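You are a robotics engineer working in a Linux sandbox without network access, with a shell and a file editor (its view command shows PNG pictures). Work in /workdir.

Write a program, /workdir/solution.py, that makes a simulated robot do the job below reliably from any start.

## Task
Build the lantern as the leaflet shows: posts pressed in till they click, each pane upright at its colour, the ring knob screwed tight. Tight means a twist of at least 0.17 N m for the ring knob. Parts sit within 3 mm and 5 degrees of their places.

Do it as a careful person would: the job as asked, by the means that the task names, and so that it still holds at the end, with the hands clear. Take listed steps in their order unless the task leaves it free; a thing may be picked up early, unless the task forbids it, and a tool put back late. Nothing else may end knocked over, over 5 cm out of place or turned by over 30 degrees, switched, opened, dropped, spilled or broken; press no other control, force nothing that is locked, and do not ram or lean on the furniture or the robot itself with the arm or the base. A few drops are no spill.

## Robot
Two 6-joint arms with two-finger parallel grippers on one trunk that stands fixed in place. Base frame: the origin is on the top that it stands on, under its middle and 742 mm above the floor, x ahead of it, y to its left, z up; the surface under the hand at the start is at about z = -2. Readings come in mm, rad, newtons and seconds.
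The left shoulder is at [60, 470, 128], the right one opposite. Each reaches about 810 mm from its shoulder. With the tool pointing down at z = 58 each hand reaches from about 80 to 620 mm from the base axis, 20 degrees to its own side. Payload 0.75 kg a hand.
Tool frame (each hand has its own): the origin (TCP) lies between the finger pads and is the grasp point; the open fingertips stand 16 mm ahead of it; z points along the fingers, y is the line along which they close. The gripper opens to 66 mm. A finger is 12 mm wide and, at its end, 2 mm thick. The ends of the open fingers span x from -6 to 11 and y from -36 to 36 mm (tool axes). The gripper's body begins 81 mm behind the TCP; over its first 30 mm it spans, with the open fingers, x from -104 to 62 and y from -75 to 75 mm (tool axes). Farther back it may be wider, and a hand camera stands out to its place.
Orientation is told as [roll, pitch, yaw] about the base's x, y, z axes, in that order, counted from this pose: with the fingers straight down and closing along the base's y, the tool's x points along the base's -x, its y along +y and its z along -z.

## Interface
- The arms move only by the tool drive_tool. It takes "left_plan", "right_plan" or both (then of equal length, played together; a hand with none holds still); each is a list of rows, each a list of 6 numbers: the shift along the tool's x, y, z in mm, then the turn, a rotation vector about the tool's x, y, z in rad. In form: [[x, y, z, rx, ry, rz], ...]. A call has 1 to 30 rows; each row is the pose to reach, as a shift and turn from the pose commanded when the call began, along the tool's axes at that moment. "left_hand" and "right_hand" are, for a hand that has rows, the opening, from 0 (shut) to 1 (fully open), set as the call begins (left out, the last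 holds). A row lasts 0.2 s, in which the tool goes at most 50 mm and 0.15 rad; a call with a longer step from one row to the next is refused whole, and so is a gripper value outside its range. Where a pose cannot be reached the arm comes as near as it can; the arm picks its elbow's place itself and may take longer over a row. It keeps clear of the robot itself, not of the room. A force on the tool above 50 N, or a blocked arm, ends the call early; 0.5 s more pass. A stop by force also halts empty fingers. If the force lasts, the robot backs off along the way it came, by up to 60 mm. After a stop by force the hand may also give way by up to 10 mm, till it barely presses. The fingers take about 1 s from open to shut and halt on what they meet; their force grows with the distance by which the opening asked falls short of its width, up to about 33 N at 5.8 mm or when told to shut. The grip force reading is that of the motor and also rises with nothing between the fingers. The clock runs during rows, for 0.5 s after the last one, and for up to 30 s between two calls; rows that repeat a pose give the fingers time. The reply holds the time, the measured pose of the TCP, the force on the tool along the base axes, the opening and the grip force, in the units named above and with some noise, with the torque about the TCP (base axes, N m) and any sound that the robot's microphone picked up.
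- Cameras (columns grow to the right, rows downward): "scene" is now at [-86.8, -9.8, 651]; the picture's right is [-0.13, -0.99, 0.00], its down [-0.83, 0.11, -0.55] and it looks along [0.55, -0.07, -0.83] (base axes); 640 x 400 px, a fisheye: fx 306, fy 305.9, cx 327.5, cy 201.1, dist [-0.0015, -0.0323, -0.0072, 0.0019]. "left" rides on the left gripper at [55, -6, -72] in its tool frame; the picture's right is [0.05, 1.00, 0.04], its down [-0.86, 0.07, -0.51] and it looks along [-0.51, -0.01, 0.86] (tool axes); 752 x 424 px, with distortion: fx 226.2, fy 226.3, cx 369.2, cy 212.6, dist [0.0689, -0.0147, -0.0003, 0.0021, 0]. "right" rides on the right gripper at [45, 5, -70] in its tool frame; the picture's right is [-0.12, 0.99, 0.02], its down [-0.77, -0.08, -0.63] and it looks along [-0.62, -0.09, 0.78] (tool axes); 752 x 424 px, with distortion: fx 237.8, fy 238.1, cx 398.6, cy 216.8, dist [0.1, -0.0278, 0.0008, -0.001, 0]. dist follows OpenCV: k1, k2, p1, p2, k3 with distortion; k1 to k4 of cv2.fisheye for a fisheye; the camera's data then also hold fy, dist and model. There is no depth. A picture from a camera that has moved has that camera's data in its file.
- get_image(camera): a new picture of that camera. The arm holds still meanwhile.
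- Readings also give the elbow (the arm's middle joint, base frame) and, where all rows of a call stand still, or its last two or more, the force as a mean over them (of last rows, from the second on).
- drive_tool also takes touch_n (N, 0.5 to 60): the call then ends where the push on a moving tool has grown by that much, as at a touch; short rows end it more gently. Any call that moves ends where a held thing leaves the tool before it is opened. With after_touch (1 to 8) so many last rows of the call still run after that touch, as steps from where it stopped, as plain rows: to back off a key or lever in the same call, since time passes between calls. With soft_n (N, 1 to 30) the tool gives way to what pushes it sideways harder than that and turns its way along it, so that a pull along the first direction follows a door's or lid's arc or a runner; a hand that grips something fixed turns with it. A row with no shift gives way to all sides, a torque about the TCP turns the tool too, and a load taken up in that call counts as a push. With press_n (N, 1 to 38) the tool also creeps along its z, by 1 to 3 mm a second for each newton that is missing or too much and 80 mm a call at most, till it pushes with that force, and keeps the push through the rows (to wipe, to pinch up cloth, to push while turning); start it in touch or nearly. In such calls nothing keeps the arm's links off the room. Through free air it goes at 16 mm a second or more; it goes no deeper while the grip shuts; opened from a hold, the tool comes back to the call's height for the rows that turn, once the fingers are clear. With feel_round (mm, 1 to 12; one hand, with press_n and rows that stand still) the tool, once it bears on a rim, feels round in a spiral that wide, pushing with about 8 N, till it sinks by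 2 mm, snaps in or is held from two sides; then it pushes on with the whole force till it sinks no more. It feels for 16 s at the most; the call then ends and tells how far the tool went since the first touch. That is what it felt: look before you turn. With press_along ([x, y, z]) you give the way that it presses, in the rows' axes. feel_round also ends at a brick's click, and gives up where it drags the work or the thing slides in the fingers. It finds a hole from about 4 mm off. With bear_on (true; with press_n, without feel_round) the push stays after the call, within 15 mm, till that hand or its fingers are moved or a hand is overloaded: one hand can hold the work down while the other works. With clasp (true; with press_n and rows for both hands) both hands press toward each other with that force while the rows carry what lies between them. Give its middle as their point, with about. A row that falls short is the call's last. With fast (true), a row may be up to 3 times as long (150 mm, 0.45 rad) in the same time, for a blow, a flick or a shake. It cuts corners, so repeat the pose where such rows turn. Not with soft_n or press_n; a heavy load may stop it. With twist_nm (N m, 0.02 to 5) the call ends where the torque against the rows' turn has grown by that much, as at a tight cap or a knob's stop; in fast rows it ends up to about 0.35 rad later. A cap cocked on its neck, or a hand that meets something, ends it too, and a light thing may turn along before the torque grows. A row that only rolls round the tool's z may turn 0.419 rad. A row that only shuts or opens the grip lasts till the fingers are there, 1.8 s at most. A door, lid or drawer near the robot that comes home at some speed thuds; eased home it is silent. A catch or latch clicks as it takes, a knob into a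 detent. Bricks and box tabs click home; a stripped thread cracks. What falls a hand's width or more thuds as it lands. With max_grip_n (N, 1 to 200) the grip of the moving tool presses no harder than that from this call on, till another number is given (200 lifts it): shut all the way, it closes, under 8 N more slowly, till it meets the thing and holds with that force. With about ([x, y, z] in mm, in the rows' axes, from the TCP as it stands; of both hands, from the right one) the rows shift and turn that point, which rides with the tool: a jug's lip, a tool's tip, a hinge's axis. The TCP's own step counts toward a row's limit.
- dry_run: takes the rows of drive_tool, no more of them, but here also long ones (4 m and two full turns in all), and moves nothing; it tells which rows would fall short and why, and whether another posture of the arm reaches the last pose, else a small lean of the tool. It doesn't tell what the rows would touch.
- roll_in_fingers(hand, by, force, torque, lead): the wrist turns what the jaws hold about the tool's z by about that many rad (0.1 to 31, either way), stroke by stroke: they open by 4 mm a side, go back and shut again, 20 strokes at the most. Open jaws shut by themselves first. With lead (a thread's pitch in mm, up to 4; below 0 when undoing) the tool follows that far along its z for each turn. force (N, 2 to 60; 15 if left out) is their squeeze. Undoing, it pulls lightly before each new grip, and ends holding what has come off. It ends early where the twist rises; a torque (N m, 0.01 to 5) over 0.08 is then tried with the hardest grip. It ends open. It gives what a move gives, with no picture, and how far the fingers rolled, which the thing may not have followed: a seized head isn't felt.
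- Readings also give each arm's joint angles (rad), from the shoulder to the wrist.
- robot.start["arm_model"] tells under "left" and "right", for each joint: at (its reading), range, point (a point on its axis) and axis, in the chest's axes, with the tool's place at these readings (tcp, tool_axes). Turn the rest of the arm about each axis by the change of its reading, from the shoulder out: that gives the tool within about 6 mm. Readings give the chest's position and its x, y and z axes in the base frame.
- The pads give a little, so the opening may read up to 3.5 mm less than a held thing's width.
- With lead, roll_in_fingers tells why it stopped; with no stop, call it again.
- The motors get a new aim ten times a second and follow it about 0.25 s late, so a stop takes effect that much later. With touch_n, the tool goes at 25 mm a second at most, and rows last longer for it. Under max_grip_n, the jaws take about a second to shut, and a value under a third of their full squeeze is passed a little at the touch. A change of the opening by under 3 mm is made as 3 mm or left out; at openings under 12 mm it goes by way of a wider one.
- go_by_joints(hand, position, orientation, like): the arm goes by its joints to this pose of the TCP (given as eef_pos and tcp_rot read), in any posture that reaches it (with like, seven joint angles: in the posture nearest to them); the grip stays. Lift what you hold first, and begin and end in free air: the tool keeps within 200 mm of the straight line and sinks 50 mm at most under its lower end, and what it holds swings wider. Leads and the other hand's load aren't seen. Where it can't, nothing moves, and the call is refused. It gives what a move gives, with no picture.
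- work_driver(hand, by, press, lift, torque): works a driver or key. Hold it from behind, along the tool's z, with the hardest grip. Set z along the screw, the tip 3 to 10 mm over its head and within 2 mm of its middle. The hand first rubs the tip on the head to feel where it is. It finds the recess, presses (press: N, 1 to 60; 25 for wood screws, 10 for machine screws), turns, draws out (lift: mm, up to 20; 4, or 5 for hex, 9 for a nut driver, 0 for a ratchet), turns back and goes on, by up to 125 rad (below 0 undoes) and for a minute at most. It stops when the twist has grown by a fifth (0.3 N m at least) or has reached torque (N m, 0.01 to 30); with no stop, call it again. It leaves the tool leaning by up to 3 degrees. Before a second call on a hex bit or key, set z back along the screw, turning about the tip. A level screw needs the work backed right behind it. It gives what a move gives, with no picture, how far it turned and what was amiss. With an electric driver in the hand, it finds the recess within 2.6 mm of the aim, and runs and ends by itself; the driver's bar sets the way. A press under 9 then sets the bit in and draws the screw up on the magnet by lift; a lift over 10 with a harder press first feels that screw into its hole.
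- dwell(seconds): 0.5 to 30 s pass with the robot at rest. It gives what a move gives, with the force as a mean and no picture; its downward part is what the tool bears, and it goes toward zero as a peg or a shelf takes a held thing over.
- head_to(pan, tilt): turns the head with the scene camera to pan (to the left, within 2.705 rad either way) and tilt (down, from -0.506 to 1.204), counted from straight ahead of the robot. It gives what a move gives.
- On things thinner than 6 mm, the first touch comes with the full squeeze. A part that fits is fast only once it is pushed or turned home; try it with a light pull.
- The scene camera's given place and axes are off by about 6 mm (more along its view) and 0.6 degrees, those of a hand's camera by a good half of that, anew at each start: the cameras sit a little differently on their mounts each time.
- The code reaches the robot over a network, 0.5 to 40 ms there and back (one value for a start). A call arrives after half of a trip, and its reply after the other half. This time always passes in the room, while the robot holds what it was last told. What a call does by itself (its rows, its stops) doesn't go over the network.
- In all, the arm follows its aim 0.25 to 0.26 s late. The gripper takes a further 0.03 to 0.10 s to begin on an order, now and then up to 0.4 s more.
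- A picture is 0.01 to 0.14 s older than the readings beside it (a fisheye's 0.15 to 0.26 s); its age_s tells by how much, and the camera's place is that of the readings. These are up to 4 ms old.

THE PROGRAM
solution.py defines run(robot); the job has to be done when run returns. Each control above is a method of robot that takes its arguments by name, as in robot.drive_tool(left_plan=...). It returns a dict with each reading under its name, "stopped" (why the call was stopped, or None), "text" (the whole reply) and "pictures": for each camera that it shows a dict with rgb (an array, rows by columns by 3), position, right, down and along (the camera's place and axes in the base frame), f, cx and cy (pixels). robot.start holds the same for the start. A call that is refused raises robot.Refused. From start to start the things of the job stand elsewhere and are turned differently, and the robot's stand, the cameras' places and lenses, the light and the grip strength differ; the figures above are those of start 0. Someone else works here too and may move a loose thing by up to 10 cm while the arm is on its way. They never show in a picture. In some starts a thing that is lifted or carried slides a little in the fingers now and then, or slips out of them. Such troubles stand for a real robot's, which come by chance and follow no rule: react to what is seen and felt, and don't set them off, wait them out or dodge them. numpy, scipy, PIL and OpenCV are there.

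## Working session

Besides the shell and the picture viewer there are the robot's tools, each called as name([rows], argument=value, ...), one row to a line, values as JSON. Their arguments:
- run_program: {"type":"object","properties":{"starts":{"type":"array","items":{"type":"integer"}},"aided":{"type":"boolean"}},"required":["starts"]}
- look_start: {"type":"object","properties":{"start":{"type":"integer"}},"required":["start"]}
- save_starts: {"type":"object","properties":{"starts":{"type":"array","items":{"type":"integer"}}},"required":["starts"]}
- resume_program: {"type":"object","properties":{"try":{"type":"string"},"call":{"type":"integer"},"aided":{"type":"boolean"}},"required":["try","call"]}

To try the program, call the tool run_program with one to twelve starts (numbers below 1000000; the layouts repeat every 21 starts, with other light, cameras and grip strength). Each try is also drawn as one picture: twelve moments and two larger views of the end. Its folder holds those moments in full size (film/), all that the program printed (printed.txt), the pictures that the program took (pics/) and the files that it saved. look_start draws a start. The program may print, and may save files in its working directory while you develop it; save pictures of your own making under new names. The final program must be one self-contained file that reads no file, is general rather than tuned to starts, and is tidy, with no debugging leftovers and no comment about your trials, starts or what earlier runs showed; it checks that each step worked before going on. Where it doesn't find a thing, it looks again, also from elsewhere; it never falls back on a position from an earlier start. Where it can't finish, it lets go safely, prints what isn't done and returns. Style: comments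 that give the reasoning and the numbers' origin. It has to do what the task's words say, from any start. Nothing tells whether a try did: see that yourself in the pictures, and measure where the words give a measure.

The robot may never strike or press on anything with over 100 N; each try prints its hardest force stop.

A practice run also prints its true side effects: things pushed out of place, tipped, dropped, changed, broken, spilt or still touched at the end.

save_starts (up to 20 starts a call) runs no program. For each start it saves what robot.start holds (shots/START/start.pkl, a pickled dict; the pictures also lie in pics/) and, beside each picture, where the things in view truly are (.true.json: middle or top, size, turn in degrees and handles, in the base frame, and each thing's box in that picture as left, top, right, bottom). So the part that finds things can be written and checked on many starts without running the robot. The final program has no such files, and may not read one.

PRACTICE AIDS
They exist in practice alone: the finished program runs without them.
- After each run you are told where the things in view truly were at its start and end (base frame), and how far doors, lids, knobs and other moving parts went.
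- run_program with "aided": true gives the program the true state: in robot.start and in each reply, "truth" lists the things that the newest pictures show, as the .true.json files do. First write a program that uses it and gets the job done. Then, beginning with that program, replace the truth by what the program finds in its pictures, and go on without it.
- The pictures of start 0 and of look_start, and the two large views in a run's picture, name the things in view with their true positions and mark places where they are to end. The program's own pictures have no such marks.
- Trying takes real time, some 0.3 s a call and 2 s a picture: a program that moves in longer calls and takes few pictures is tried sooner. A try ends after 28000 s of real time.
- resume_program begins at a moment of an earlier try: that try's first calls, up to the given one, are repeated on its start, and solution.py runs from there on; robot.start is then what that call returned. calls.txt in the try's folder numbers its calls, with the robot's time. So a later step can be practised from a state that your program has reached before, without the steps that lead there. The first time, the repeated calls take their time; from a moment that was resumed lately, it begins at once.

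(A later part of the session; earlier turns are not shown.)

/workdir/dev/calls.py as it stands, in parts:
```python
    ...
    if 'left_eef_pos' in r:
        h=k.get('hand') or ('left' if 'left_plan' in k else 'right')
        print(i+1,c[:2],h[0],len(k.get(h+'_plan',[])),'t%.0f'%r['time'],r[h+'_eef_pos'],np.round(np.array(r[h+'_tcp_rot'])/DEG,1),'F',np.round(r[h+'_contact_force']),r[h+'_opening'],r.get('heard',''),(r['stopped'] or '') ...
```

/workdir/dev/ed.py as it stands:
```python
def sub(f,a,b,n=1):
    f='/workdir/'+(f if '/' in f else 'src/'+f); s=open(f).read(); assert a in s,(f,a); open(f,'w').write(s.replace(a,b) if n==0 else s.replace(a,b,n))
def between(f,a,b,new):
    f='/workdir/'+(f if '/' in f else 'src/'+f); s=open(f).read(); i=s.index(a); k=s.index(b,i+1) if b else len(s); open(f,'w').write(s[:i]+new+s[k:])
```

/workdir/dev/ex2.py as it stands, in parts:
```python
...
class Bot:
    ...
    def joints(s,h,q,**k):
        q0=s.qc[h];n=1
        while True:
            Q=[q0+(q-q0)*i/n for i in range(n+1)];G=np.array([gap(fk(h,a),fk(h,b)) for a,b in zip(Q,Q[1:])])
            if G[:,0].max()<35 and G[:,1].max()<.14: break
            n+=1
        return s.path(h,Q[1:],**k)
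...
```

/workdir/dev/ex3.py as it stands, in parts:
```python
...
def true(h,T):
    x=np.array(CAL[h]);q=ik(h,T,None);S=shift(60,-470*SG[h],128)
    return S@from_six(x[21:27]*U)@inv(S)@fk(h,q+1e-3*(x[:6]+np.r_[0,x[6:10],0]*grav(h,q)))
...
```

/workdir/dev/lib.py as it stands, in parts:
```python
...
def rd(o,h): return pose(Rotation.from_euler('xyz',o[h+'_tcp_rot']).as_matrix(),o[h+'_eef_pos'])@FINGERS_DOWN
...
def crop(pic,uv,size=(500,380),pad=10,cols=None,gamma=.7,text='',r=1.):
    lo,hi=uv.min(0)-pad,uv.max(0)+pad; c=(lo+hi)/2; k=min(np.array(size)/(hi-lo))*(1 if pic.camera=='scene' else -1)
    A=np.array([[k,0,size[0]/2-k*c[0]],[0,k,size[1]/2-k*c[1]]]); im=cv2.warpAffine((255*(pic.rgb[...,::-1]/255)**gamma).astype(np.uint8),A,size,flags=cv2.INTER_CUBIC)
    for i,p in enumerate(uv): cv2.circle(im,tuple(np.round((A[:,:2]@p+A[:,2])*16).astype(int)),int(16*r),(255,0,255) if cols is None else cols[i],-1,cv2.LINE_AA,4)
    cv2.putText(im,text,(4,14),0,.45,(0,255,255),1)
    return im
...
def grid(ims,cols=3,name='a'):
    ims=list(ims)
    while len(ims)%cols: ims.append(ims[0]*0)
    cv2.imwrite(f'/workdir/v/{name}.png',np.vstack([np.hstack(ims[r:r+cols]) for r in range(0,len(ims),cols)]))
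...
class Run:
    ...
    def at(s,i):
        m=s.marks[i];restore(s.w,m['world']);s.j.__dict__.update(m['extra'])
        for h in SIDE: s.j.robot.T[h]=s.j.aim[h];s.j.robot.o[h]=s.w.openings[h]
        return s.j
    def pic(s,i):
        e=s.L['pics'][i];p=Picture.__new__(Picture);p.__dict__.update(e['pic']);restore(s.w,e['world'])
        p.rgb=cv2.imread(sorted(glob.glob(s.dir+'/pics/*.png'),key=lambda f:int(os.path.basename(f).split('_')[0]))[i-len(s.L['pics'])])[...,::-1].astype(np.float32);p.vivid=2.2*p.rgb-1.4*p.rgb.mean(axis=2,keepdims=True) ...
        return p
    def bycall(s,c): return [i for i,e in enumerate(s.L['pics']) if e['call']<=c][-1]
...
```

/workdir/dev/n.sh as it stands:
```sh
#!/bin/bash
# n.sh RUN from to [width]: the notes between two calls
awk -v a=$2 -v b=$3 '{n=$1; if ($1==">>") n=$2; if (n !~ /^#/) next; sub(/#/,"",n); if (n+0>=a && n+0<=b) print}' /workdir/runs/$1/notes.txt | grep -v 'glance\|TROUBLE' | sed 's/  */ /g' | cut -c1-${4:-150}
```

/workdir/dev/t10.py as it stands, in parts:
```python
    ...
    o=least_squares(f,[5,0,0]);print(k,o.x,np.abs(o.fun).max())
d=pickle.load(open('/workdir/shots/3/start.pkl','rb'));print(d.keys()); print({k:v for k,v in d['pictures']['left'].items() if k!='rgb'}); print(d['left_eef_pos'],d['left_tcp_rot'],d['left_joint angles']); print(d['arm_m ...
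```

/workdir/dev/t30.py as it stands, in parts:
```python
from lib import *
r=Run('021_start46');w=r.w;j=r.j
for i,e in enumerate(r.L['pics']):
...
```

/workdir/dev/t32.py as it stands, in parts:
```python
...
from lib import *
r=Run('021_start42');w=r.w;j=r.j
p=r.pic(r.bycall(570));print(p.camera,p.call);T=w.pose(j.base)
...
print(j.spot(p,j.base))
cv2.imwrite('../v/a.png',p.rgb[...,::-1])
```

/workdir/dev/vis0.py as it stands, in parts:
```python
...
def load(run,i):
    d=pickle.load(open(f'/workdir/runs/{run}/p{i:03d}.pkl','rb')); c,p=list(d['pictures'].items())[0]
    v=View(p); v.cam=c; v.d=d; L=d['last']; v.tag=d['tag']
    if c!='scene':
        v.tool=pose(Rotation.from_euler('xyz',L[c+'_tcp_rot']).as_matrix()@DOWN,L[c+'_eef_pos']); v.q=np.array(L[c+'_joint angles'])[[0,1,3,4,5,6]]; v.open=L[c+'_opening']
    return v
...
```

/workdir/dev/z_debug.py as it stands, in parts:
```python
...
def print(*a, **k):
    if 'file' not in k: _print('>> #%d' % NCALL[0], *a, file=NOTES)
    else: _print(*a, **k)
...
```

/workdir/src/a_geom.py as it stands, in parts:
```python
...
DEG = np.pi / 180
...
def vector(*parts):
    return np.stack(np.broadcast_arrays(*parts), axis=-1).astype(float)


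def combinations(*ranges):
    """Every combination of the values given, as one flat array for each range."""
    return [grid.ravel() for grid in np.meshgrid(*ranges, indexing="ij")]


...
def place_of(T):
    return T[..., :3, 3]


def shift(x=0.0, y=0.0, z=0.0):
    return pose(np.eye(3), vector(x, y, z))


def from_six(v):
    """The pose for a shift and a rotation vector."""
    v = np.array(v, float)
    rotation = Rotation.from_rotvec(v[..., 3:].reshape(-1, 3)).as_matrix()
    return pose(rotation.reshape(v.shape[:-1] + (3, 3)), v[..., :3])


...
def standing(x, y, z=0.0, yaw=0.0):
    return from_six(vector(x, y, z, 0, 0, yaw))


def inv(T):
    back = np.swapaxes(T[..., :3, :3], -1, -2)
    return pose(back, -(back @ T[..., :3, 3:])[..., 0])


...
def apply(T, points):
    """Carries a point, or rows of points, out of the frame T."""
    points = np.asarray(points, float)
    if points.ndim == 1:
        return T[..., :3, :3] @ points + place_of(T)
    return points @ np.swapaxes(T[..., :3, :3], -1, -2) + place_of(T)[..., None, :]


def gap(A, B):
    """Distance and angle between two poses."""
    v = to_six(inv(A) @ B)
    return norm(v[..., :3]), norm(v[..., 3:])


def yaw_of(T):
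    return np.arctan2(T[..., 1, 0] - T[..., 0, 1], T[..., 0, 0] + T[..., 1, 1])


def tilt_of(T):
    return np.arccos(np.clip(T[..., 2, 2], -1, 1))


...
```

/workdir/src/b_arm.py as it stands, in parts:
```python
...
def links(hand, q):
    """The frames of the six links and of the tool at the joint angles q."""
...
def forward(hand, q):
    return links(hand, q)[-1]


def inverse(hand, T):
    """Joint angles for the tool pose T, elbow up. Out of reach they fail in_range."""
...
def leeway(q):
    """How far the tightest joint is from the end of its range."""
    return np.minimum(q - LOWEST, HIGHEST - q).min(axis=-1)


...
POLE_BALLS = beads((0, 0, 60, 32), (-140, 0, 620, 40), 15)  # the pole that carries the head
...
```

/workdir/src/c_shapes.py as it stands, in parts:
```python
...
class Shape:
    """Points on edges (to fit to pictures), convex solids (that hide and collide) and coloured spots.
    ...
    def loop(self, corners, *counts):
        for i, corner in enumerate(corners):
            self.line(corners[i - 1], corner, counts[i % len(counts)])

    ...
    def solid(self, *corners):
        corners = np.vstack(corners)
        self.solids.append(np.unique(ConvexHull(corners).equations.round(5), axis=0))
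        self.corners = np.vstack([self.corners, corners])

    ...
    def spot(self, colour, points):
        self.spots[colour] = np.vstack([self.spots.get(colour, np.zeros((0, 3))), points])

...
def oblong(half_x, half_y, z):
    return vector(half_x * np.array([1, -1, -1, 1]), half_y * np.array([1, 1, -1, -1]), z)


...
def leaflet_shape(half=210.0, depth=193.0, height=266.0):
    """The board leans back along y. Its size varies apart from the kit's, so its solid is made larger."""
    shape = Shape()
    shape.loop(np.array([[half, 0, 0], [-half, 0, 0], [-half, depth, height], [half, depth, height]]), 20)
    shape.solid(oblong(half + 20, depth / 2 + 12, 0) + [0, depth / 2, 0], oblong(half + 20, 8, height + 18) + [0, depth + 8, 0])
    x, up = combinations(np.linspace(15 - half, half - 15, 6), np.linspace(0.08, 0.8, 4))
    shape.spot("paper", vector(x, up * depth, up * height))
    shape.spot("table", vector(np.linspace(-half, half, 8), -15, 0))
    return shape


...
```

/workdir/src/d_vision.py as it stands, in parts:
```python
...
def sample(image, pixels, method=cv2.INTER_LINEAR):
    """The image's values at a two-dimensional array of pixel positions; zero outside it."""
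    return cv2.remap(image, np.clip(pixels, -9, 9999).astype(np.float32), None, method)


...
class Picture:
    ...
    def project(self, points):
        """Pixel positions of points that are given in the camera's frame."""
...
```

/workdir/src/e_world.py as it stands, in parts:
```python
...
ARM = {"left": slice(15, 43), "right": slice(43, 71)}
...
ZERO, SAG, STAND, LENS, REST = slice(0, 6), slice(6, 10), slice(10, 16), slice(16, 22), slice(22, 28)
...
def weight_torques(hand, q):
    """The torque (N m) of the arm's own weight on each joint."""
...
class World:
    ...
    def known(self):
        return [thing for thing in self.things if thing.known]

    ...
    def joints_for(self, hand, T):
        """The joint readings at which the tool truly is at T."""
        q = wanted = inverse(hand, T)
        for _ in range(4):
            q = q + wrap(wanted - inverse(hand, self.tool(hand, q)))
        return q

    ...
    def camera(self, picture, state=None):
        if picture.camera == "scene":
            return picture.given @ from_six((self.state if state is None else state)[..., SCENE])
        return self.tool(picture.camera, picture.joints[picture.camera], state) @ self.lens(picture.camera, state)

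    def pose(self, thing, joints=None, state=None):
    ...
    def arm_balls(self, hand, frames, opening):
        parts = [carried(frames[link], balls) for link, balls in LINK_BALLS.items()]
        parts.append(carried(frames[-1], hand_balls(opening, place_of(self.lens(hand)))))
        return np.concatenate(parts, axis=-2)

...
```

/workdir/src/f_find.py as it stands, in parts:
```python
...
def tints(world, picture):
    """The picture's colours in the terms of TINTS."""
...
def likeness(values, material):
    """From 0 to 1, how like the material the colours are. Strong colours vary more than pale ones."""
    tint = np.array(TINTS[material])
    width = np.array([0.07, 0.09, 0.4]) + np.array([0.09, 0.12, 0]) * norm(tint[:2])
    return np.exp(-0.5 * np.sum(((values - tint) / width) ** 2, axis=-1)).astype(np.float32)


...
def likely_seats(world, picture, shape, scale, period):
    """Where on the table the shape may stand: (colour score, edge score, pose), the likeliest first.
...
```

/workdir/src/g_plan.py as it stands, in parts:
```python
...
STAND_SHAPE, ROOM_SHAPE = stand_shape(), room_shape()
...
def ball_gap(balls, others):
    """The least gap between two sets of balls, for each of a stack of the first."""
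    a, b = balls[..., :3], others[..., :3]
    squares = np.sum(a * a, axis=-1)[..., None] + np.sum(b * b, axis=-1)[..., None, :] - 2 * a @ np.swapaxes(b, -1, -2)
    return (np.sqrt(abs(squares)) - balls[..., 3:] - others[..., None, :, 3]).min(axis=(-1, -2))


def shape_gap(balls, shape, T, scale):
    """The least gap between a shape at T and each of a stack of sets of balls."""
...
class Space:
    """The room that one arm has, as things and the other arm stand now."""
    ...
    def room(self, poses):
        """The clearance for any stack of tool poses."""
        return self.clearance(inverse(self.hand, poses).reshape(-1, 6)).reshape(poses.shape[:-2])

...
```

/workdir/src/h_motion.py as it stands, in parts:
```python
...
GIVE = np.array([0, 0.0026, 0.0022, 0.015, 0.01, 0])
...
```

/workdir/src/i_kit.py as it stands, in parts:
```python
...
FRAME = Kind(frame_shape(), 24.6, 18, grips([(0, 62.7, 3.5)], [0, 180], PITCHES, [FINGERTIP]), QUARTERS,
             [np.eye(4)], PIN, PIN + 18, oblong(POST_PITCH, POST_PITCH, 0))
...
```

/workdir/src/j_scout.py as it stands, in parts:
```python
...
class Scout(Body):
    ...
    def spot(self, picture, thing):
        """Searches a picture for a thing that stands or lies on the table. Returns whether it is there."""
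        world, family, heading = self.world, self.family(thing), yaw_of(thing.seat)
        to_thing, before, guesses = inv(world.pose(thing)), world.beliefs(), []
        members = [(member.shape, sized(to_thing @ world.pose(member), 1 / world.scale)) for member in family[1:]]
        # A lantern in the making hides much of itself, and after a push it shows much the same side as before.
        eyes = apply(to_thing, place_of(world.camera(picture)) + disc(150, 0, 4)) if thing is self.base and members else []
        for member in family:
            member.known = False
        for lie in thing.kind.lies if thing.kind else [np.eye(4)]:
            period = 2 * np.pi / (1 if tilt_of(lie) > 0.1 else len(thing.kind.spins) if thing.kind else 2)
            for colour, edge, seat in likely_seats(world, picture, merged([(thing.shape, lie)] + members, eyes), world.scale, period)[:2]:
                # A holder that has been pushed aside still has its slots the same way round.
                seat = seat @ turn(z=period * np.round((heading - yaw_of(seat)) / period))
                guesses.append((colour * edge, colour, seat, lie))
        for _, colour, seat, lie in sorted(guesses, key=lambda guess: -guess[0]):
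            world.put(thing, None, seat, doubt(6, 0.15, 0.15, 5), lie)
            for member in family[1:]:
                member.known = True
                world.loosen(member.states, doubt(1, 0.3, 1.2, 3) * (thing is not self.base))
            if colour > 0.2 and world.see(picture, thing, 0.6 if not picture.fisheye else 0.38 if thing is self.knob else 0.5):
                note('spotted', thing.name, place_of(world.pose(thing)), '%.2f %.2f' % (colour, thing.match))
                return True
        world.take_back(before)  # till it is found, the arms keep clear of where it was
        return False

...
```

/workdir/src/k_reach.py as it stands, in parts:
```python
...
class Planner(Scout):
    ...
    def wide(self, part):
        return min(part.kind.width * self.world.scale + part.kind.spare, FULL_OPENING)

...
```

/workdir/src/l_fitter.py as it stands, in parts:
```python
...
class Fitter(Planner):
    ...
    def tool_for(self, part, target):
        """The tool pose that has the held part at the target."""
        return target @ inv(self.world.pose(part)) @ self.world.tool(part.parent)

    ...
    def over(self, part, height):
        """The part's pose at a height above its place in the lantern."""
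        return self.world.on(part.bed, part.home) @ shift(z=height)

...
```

View /workdir/v/a.png

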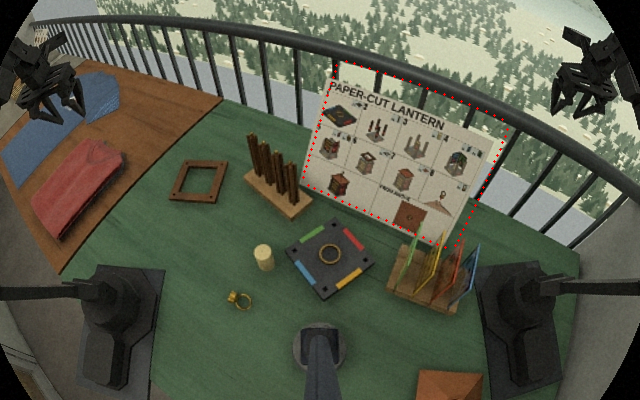

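```bash
cd /workdir/dev; grep -n "def hand_balls" -A14 ../src/b_arm.py; cat > t36.py <<'E'
from lib import *
L=pickle.load(open(f'/workdir/runs/023_start59/log.pkl','rb'))
for i in range(103,116):
    c,k,o=L['calls'][i]
    if 'like' in k: aim=np.delete(k['like'],2);print(i+1,(1000*(aim-inverse('left',rd(o,'left')))).round(),np.delete(o['left_joint angles'],2).round(3).tolist())
A=inverse('left',forward('left',aim)@from_six(np.array(L['calls'][115][1]['left_plan'])));print(A[[0,1,-1]].round(3).tolist())
r=Run('023_start59');w=r.w;j=r.j;r.pic(r.bycall(115));p=j.posts[0]
print('tilt',tilt_of(w.pose(p))/DEG,'wanted',w.joints_for('left',j.tool_for(p,j.over(p,-1))).round(3).tolist(),'sag',(-1000*GIVE*weight_torques('left',w.joints['left'])).round())
r=Run('023_start53');w=r.w;j=r.j
i=[i for i,e in enumerate(r.L['pics']) if e['pic']['camera']=='scene'][0];p=r.pic(i);r.at(0);w.leaflet.known=False
for size in (0.94,1.02):
    for c,e,s in likely_seats(w,p,w.leaflet.shape,size,None)[:16:5]: print('%.2f %.2f'%(c,e),place_of(s))
im=p.rgb[...,::-1].astype(np.uint8).copy()
cv2.imwrite('../v/a.png',np.hstack([im,np.repeat((255*likeness(tints(w,p),'paper'))[...,None],3,2).astype(np.uint8)]))
E
python t36.py
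```

```text
63:def hand_balls(opening, lens):
64-    """Balls that fill the gripper, in the tool's frame; lens is where its camera sits."""
65-    finger = np.vstack([beads((5.5, 1.5, 14, 2.5), (11, 10.5, -22, 8), 7),
66-                        beads((0, 1.5, 14, 2.5), (-9, 10.5, -22, 8), 7),
67-                        beads((11, 15, -34, 11), (11, 16, -60, 14), 3),
68-                        beads((-12, 15, -34, 11), (-18, 16, -60, 14), 3)]) + [0, opening / 2, 0, 0]
69-    return np.vstack([finger, finger * [1, -1, 1, 1],
70-                      beads((8, -56, -90, 21), (8, 56, -90, 21), 5),
71-                      beads((-18, -56, -90, 21), (-18, 56, -90, 21), 5),
72-                      beads((0, 0, -122, 32), (-80, 0, -120, 30), 3),
73-                      beads((32, 0, -88, 10), (lens[0] + 5, lens[1], lens[2] - 10, 15), 2)])
74-
75-
76-LINK_BALLS = {1: beads((0, 0, 60, 44), (0, 0, 300, 32), 6),
77-              2: beads((0, 0, 0, 46), (0, 0, 300, 35), 8),
104 [ -1. -40.  -5.   3.  -2.  -2.] [1.129, 0.684, 0.888, 0.182, 1.098, -0.438]
105 [  0. -43.  -9.   0.  -7.   3.] [1.129, 0.684, 0.89, 0.18, 1.098, -0.438]
108 [  0. -40. -18.   2.  -2.  -1.] [1.129, 0.681, 0.887, 0.18, 1.096, -0.438]
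109 [  3.  -4. -19.   3.   6.   1.] [1.129, 0.681, 0.881, 0.182, 1.1, -0.442]
110 [ 3. -7. -3.  1. -4. -3.] [1.129, 0.686, 0.881, 0.182, 1.103, -0.44]
113 [ -1.  -2. -18.   1.  -2.  -3.] [1.129, 0.691, 0.88, 0.182, 1.101, -0.436]
[[1.127, 0.655, 0.876, 0.186, 1.088, -0.44], [1.125, 0.647, 0.894, 0.191, 1.071, -0.445], [1.121, 0.638, 0.945, 0.205, 1.022, -0.461]]
tilt 0.29916653307880414 wanted [1.126, 0.688, 0.93, 0.193, 1.054, -0.449] sag [  0. -22.  -9.   1.  -3.   0.]
0.51 0.42 [ 668.86 -380.97    0.  ]
0.49 0.36 [584.88 277.26   0.  ]
0.57 0.30 [607.4  371.51   0.  ]
0.50 0.31 [ 632.28 -120.84    0.  ]
0.52 0.36 [ 605.36 -388.16    0.  ]
0.52 0.34 [563.85 372.02   0.  ]
0.49 0.34 [ 601.95 -127.8     0.  ]
0.48 0.33 [589.53 296.63   0.  ]
```

View /workdir/v/a.png

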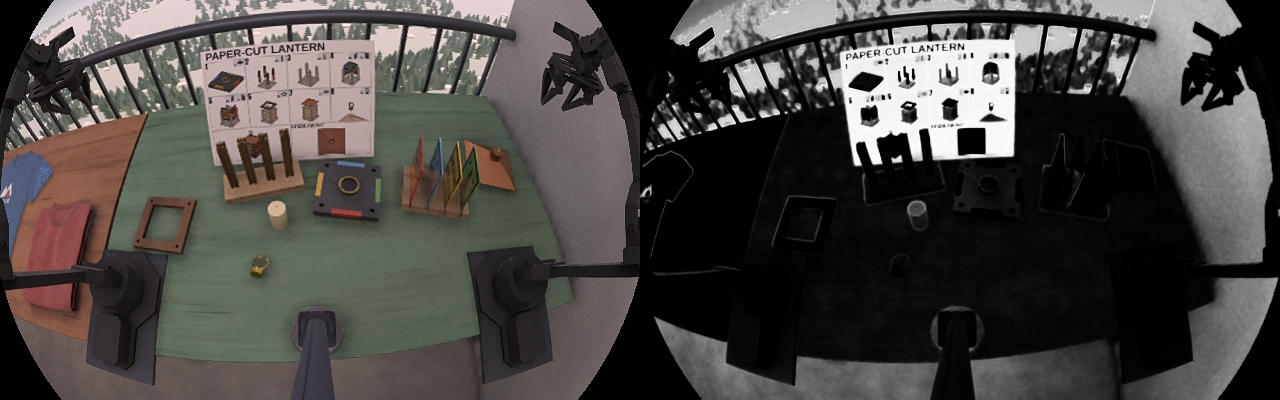

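```bash
cd /workdir/dev; cat > e_tmp.py <<'E'
from ed import *
sub('c_shapes.py','''    shape.spot("table", vector(np.linspace(-half, half, 8), -15, 0))''','''    shape.spot("table", vector(np.linspace(-half, half, 6), -15, 0))
    shape.spot("table", vector(*combinations([-half - 25, half + 25], [10, 50, 90]), 0))''')
E
python e_tmp.py; cat > t36.py <<'E'
from lib import *
r=Run('023_start62');w=r.w;j=r.at(-1);f=j.frame
print(w.scale,w.table,w.state[f.states]*[1,1,1,57,57,57],w.state[ARM['left']][ZERO])
tools=w.pose(f)@FRAME.tools(w.scale);S=Space(w,'left',j.wide(f),[f],loaded=False,alone=True)
print(S.room(tools)[:,[0,1,4,7]].round(1),leeway(inverse('left',tools))[:,[0,7]].T, S.room(shift(z=8)@tools)[:,[0,7]].T)
for d in sorted(glob.glob('/workdir/runs/02[13]_*')):
    r=Run(d.split('/')[-1]);w=r.w;j=r.j
    i=[i for i,e in enumerate(r.L['pics']) if e['pic']['camera']=='scene'][0];p=r.pic(i);r.at(0);w.leaflet.known=False;old=w.leaflet.seat
    G=sorted([g for size in (0.94,1.02) for g in likely_seats(w,p,w.leaflet.shape,size,None)],key=lambda g:-g[0]*g[1])
    print(d[-2:],'%.2f d%.0f'%(G[0][0]*G[0][1],gap(G[0][2],old)[0]),'next %.2f'%max([g[0]*g[1] for g in G if gap(g[2],G[0][2])[0]>70]+[0]),end=' | ')
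E
python t36.py
```

```text
0.9213169229998316 -3.286040204087269 [ 11.04 -17.09   0.    -0.01  -0.02   2.24] [-0.02 -0.    0.    0.06  0.01  0.05]
[[-15.5 -17.8 -16.9 -99. ]
 [-15.4 -16.1 -15.9 -15.4]
 [-15.4 -15.8 -15.6 -15.4]
 [-15.5 -17.4 -16.9 -15.5]] [[ 0.67  0.61  0.22  0.66]
 [-0.05  0.61  0.73  0.66]] [[-15.44 -13.77 -13.43 -15.1 ]
 [-99.   -13.76 -13.42 -15.09]]
42 0.30 d11 next 0.21 | 46 0.32 d9 next 0.21 | 48 0.27 d34 next 0.20 | 51 0.31 d3 next 0.16 | 52 0.31 d10 next 0.16 | 53 0.30 d509 next 0.25 | 54 0.26 d8 next 0.22 | 55 0.23 d22 next 0.18 | 56 0.29 d10 next 0.20 | 57 0.30 d22 next 0.23 | 58 0.29 d6 next 0.22 | 59 0.46 d9 next 0.31 | 60 0.24 d30 next 0.18 | 61 0.33 d7 next 0.20 | 62 0.30 d12 next 0.16 | 
```

```bash
cd /workdir/dev; cat > e_tmp.py <<'E'
from ed import *
sub('c_shapes.py','''    shape.spot("table", vector(np.linspace(-half, half, 6), -15, 0))
    shape.spot("table", vector(*combinations([-half - 25, half + 25], [10, 50, 90]), 0))''','''    shape.spot("table", vector(*combinations([-half - 25, half + 25], [-15, 30, 70, 110, 150]), 0))''')
E
python e_tmp.py; ./n.sh 023_start62 0 62 | cut -c1-90 | head -20; sed -i '2,5d' t36.py; cat >> t36.py <<'E'
r=Run('023_start62');w=r.w;j=r.at(-1);f=j.frame;print()
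tools=w.pose(f)@FRAME.tools(w.scale);q=inverse('left',tools[0,0])[None];b=w.arm_balls('left',links('left',q),40)
print(q,[(t.name,shape_gap(b,t.shape,w.pose(t),w.size(t)).round()) for t in w.known() if t.parent is None],shape_gap(b,ROOM_SHAPE,w.table_end,1),ball_gap(b,POLE_BALLS),shape_gap(b[:,6:],STAND_SHAPE,np.eye(4),1),ball_gap(b[:,16:],b[:,:11]))
E
python t36.py; grep -n "POLE_BALLS =" -A3 ../src/b_arm.py
```

```text
 #11 spotted base [204.5 -30.82 -4.97] 0.71 0.75
 #11 spotted post holder [399.06 106.92 -6.7 ] 0.55 0.88
 #11 spotted roof [441.72 335.97 -5.93] 0.61 0.52
 #11 miss top frame pic 2 scene m0.44 n150 s5
 #11 miss top frame pic 2 scene m0.24 n117 s4
 #11 spotted pane holder [ 143.64 -243.72 -6.17] 0.57 0.81
 #11 spotted candle [196.61 119.23 -6.02] 0.70 0.96
 #11 spotted ring knob [110.73 194.37 9.95] 0.63 0.62
 #11 leaflet [ 321.08 -138.82 0. ] -119.63448042581815 [ 12.77 -680.78 0. ]
 #14 miss top frame pic 3 scene m0.21 n124 s1
 #14 miss top frame pic 3 scene m0.21 n124 s1
 #17 miss top frame pic 4 scene m0.24 n107 s2
 #17 miss top frame pic 4 scene m0.25 n106 s4
 #19 spotted top frame [420.83 344.62 -7.78] 0.26 0.89
 #23 miss roof pic 7 left m0.47 n32 s1
 #57 MARK surveyed t=130 cpu=12
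 #62 site 30.833333333333332 [205.77 -24.41 -4.47] [205.77 -44.41 0. ] []
>> #62 sliding the base within reach
 #62 pick base left 10.0
42 0.29 d10 next 0.22 | 46 0.30 d10 next 0.22 | 48 0.23 d150 next 0.22 | 51 0.29 d3 next 0.18 | 52 0.18 d114 next 0.17 | 53 0.32 d509 next 0.27 | 54 0.27 d8 next 0.24 | 55 0.22 d110 next 0.21 | 56 0.20 d177 next 0.20 | 57 0.23 d69 next 0.20 | 58 0.25 d146 next 0.22 | 59 0.32 d9 next 0.30 | 60 0.27 d3 next 0.20 | 61 0.28 d8 next 0.22 | 62 0.27 d11 next 0.16 | 
[[0.22 0.3  1.92 0.   0.92 0.14]] [('leaflet', array([206.])), ('base', array([251.])), ('top frame', array([8.])), ('roof', array([-15.])), ('ring knob', array([227.])), ('post holder', array([75.])), ('pane holder', array([481.]))] [281.7] [400.57] [168.62] [114.4]
79:POLE_BALLS = beads((0, 0, 60, 32), (-140, 0, 620, 40), 15)  # the pole that carries the head
80-
81-
82-def carried(T, balls):
```

```bash
cd /workdir/dev; cat ../runs/02[13]_*/notes.txt | grep spotted | sed 's/.*spotted //; s/\[.*\]/:/' | sort | awk -F: '{a[$1]=a[$1] "," $2} END{for(k in a) print k, a[k]}' | sed 's/0\././g' | cut -c1-230; python - <<'E'
import json,glob
for n in range(0,40,4):
    for f in glob.glob(f'/workdir/shots/{n}/pics/000_scene.true.json'):
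        for t in json.load(open(f))['things']:
            if 'leaflet' in t['name']: print(n,t['size'],t['centre'],t['yaw'],t.get('foot_top_z'),end=' | ')
E
cat > t37.py <<'E'
from lib import *
ims=[]
for n in ('021_start48','023_start52','023_start53','023_start55','023_start56','023_start60'):
    r=Run(n);w=r.w;j=r.j
    i=[i for i,e in enumerate(r.L['pics']) if e['pic']['camera']=='scene'][0];p=r.pic(i);r.at(0);w.leaflet.known=False;s=w.leaflet.seat
    if '53' in n: s=likely_seats(w,p,w.leaflet.shape,1,None)[0][2]
    sh=w.leaflet.shape;P=np.vstack([sh.points,sh.spots['table']])
    ims.append(crop(p,p.project(apply(inv(w.camera(p))@shift(z=w.table)@s,P)),(420,280),15,r=1.5))
grid(ims)
E
python t37.py
```

```text
roof  , .44 .75, .55 .65, .61 .52, .67 .68, .68 .77, .70 .79, .70 .84, .72 .84, .76 .77, .76 .79, .77 .79, .77 .83, .80 .84, .83 .82, .85 .87, .87 .88
pane holder  , .52 .75, .54 .81, .54 .86, .55 .79, .55 .81, .56 .75, .57 .63, .57 .80, .57 .81, .57 .85, .57 .85, .60 .68, .61 .59, .64 .57, .64 .72
candle  , .70 .96, .74 1.00, .76 .99, .78 1.00, .79 .99, .80 1.00, .81 1.00, .85 .97, .85 1.00, .87 1.00, .87 1.00, .89 .88, .89 .97, .89 .99, .90 1.00, .91 .97, .92 .97
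top frame  , .26 .89, .79 .88, .81 .96, .88 .96, .90 .89, .92 .95, .93 .94, .94 .94, .96 .91, .96 .93, .96 .94, .96 .95, .97 .96, .97 .98, .98 .97
post holder  , .55 .88, .60 .84, .62 .83, .63 .89, .65 .73, .65 .87, .66 .87, .67 .82, .67 .92, .68 .68, .68 .79, .71 .92, .72 .95, .72 .96, .80 .86
base  , .49 .71, .62 .71, .70 .72, .71 .75, .76 .70, .76 .76, .80 .75, .81 .78, .83 .71, .83 .76, .84 .71, .84 .73, .85 .72, .88 .73, .89 .71, .90 .70, .90 .72
ring knob  , .52 .77, .54 .65, .55 .64, .55 .66, .58 .63, .59 .64, .60 .65, .62 .60, .62 .66, .63 .62, .64 .41, .64 .52, .64 .57, .65 .69, .68 .66
0 [439.0, 201.0, 277.0] [622.0, -1.0, 137.0] -86.0 [-2.0, 275.0] | 4 [434.0, 199.0, 274.0] [604.0, -186.0, 135.0] -92.0 [-2.0, 272.0] | 8 [449.0, 206.0, 283.0] [559.0, -139.0, 142.0] -101.0 [0.0, 283.0] | 12 [435.0, 199.0, 275.0] [587.0, 149.0, 133.0] -83.0 [-5.0, 270.0] | 16 [439.0, 201.0, 278.0] [627.0, -114.0, 133.0] -92.0 [-5.0, 272.0] | 20 [394.0, 180.0, 249.0] [394.0, -167.0, 120.0] -120.0 [-4.0, 244.0] | 24 [451.0, 207.0, 285.0] [628.0, 51.0, 135.0] -80.0 [-7.0, 278.0] | 28 [422.0, 194.0, 267.0] [627.0, -88.0, 124.0] -90.0 [-10.0, 257.0] | 32 [440.0, 202.0, 278.0] [549.0, 69.0, 135.0] -87.0 [-4.0, 274.0] | 36 [448.0, 206.0, 283.0] [584.0, -30.0, 141.0] -83.0 [0.0, 283.0] | 
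```

View /workdir/v/a.png

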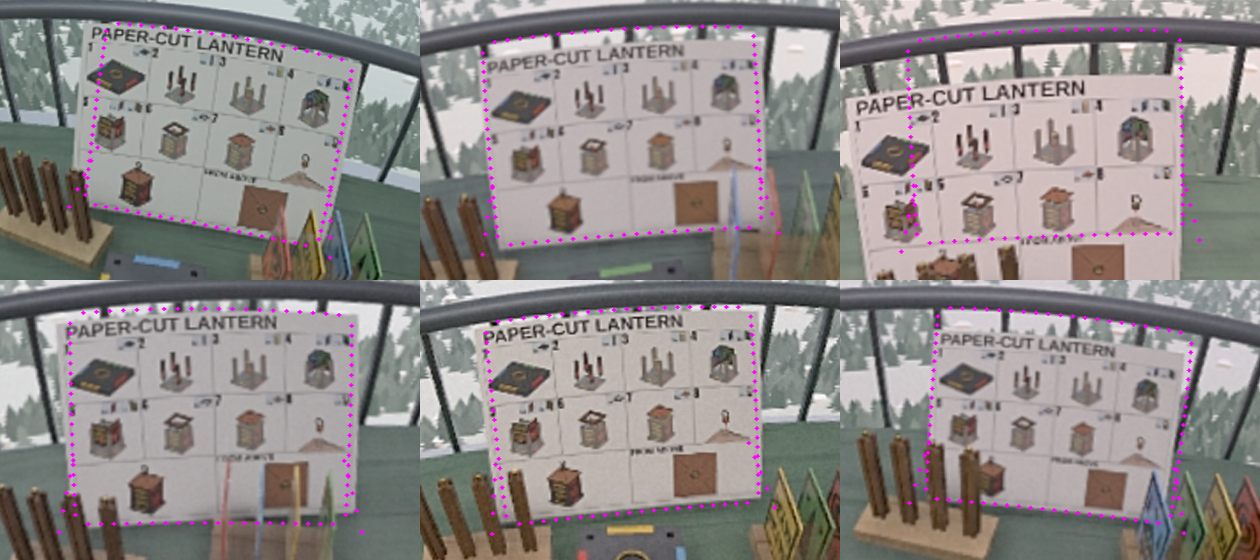

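```bash
cd /workdir/dev; cat > t37.py <<'E'
from lib import *
TR={'021_start42':(622,-1,-86,439),'021_start46':(604,-186,-92,434),'023_start54':(587,149,-83,435),'023_start58':(627,-114,-92,439),'023_start62':(394,-167,-120,394),'023_start53':(549,69,-87,440),'023_start57':(584,-30,-83,448)}
acc=[]
for n,(x,y,a,s) in TR.items():
    r=Run(n);w=r.w;j=r.j
    i=[i for i,e in enumerate(r.L['pics']) if e['pic']['camera']=='scene'][0];p=r.pic(i);r.at(0);s/=420
    T=standing(x,y,w.table,a*DEG)@shift(y=-96.5*s)
    U,X=np.meshgrid(np.linspace(1,0,300),np.linspace(-210,210,420),indexing='ij')
    uv=p.project(apply(inv(w.camera(p))@T,vector(X,U*193,U*266).reshape(-1,3)*s)).reshape(300,420,2)
    t=tints(w,p);acc.append(np.hstack([sample(p.rgb,uv)[...,::-1]]+[np.repeat(255*sample(likeness(t,m),uv)[...,None],3,2) for m in ('wood','paper')]))
cv2.imwrite('../v/a.png',np.median(acc,0).astype(np.uint8))
E
python t37.py
```

```text
(no output)
```

View /workdir/v/a.png

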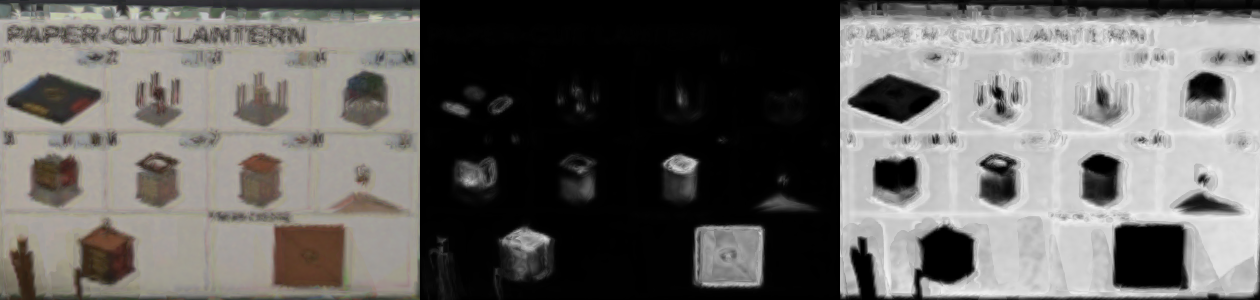

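```bash
cd /workdir/dev; cat > e_tmp.py <<'E'
from ed import *
between('c_shapes.py','def leaflet_shape','def room_shape','''def leaflet_shape(half=210.0, depth=193.0, height=266.0):
    """The board leans back along y. Its size varies apart from the kit's, so its solid is made larger."""
    def on_board(x, up):
        return vector(x, np.multiply(up, depth), np.multiply(up, height))

    shape = Shape()
    shape.loop(on_board([half, -half, -half, half], [0, 0, 0.98, 0.98]), 12)
    shape.loop(on_board([136, 65, 65, 136], [0.05, 0.05, 0.25, 0.25]), 6)  # the picture of the roof from above
    shape.solid(oblong(half + 25, depth / 2 + 12, 0) + [0, depth / 2, 0], oblong(half + 25, 8, height + 18) + [0, depth + 8, 0])
    shape.spot("wood", on_board([78, 78, 123, 123, -103, -103, -155, -52, 50], [0.09, 0.21, 0.09, 0.21, 0.13, 0.2, 0.41, 0.46, 0.46]))
    shape.spot("paper", on_board(*combinations([-195, -105, 0, 105, 195], [0.37, 0.48, 0.76])))
    shape.spot("paper", on_board(*combinations([-180, -40, 40, 180], [0.1, 0.2])))
    return shape


''')
E
python e_tmp.py; cat > t36.py <<'E'
from lib import *
TR={42:(622,-1,-86),46:(604,-186,-92),54:(587,149,-83),58:(627,-114,-92),62:(394,-167,-120),53:(549,69,-87),57:(584,-30,-83),51:(584,-135,-100),52:(630,33,-84),56:(602,7,-82),59:(621,-105,-95),60:(629,-113,-96),61:(531,-50,-101)}
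for d in sorted(glob.glob('/workdir/runs/02[13]_*')):
    if int(d[-2:]) not in TR: continue
    r=Run(d.split('/')[-1]);w=r.w;j=r.j
    i=[i for i,e in enumerate(r.L['pics']) if e['pic']['camera']=='scene'][0];p=r.pic(i);r.at(0);w.leaflet.known=False;t=TR[int(d[-2:])]
    G=sorted([g+(size,) for size in (0.94,.98,1.02,1.06) for g in likely_seats(w,p,w.leaflet.shape,size,None)],key=lambda g:-g[0]*g[1])
    print(d[-2:],'%.2f'%(G[0][0]*G[0][1]),'next %.2f'%max([g[0]*g[1] for g in G if gap(g[2],G[0][2])[0]>70]+[0]),(apply(G[0][2],[0,96.5*G[0][3],0])[:2]-t[:2]).round(),'%.0f'%(yaw_of(G[0][2])/DEG-t[2]),end=' | ')
E
python t36.py
```

```text
42 0.39 next 0.15 [ 4. -1.] -1 | 46 0.44 next 0.15 [-2. -6.] -1 | 51 0.34 next 0.12 [15.  4.] -2 | 52 0.34 next 0.13 [12.  3.] -1 | 53 0.34 next 0.17 [-5.  3.] 3 | 54 0.48 next 0.13 [-1. -4.] -1 | 56 0.42 next 0.13 [ 7. -4.] -2 | 57 0.35 next 0.11 [-9.  3.] 2 | 58 0.40 next 0.11 [0. 1.] -0 | 59 0.45 next 0.10 [  3. -10.] -1 | 60 0.38 next 0.12 [1. 1.] -2 | 61 0.33 next 0.15 [ 8. 11.] -1 | 62 0.27 next 0.14 [ 2. -1.] -1 | 
```

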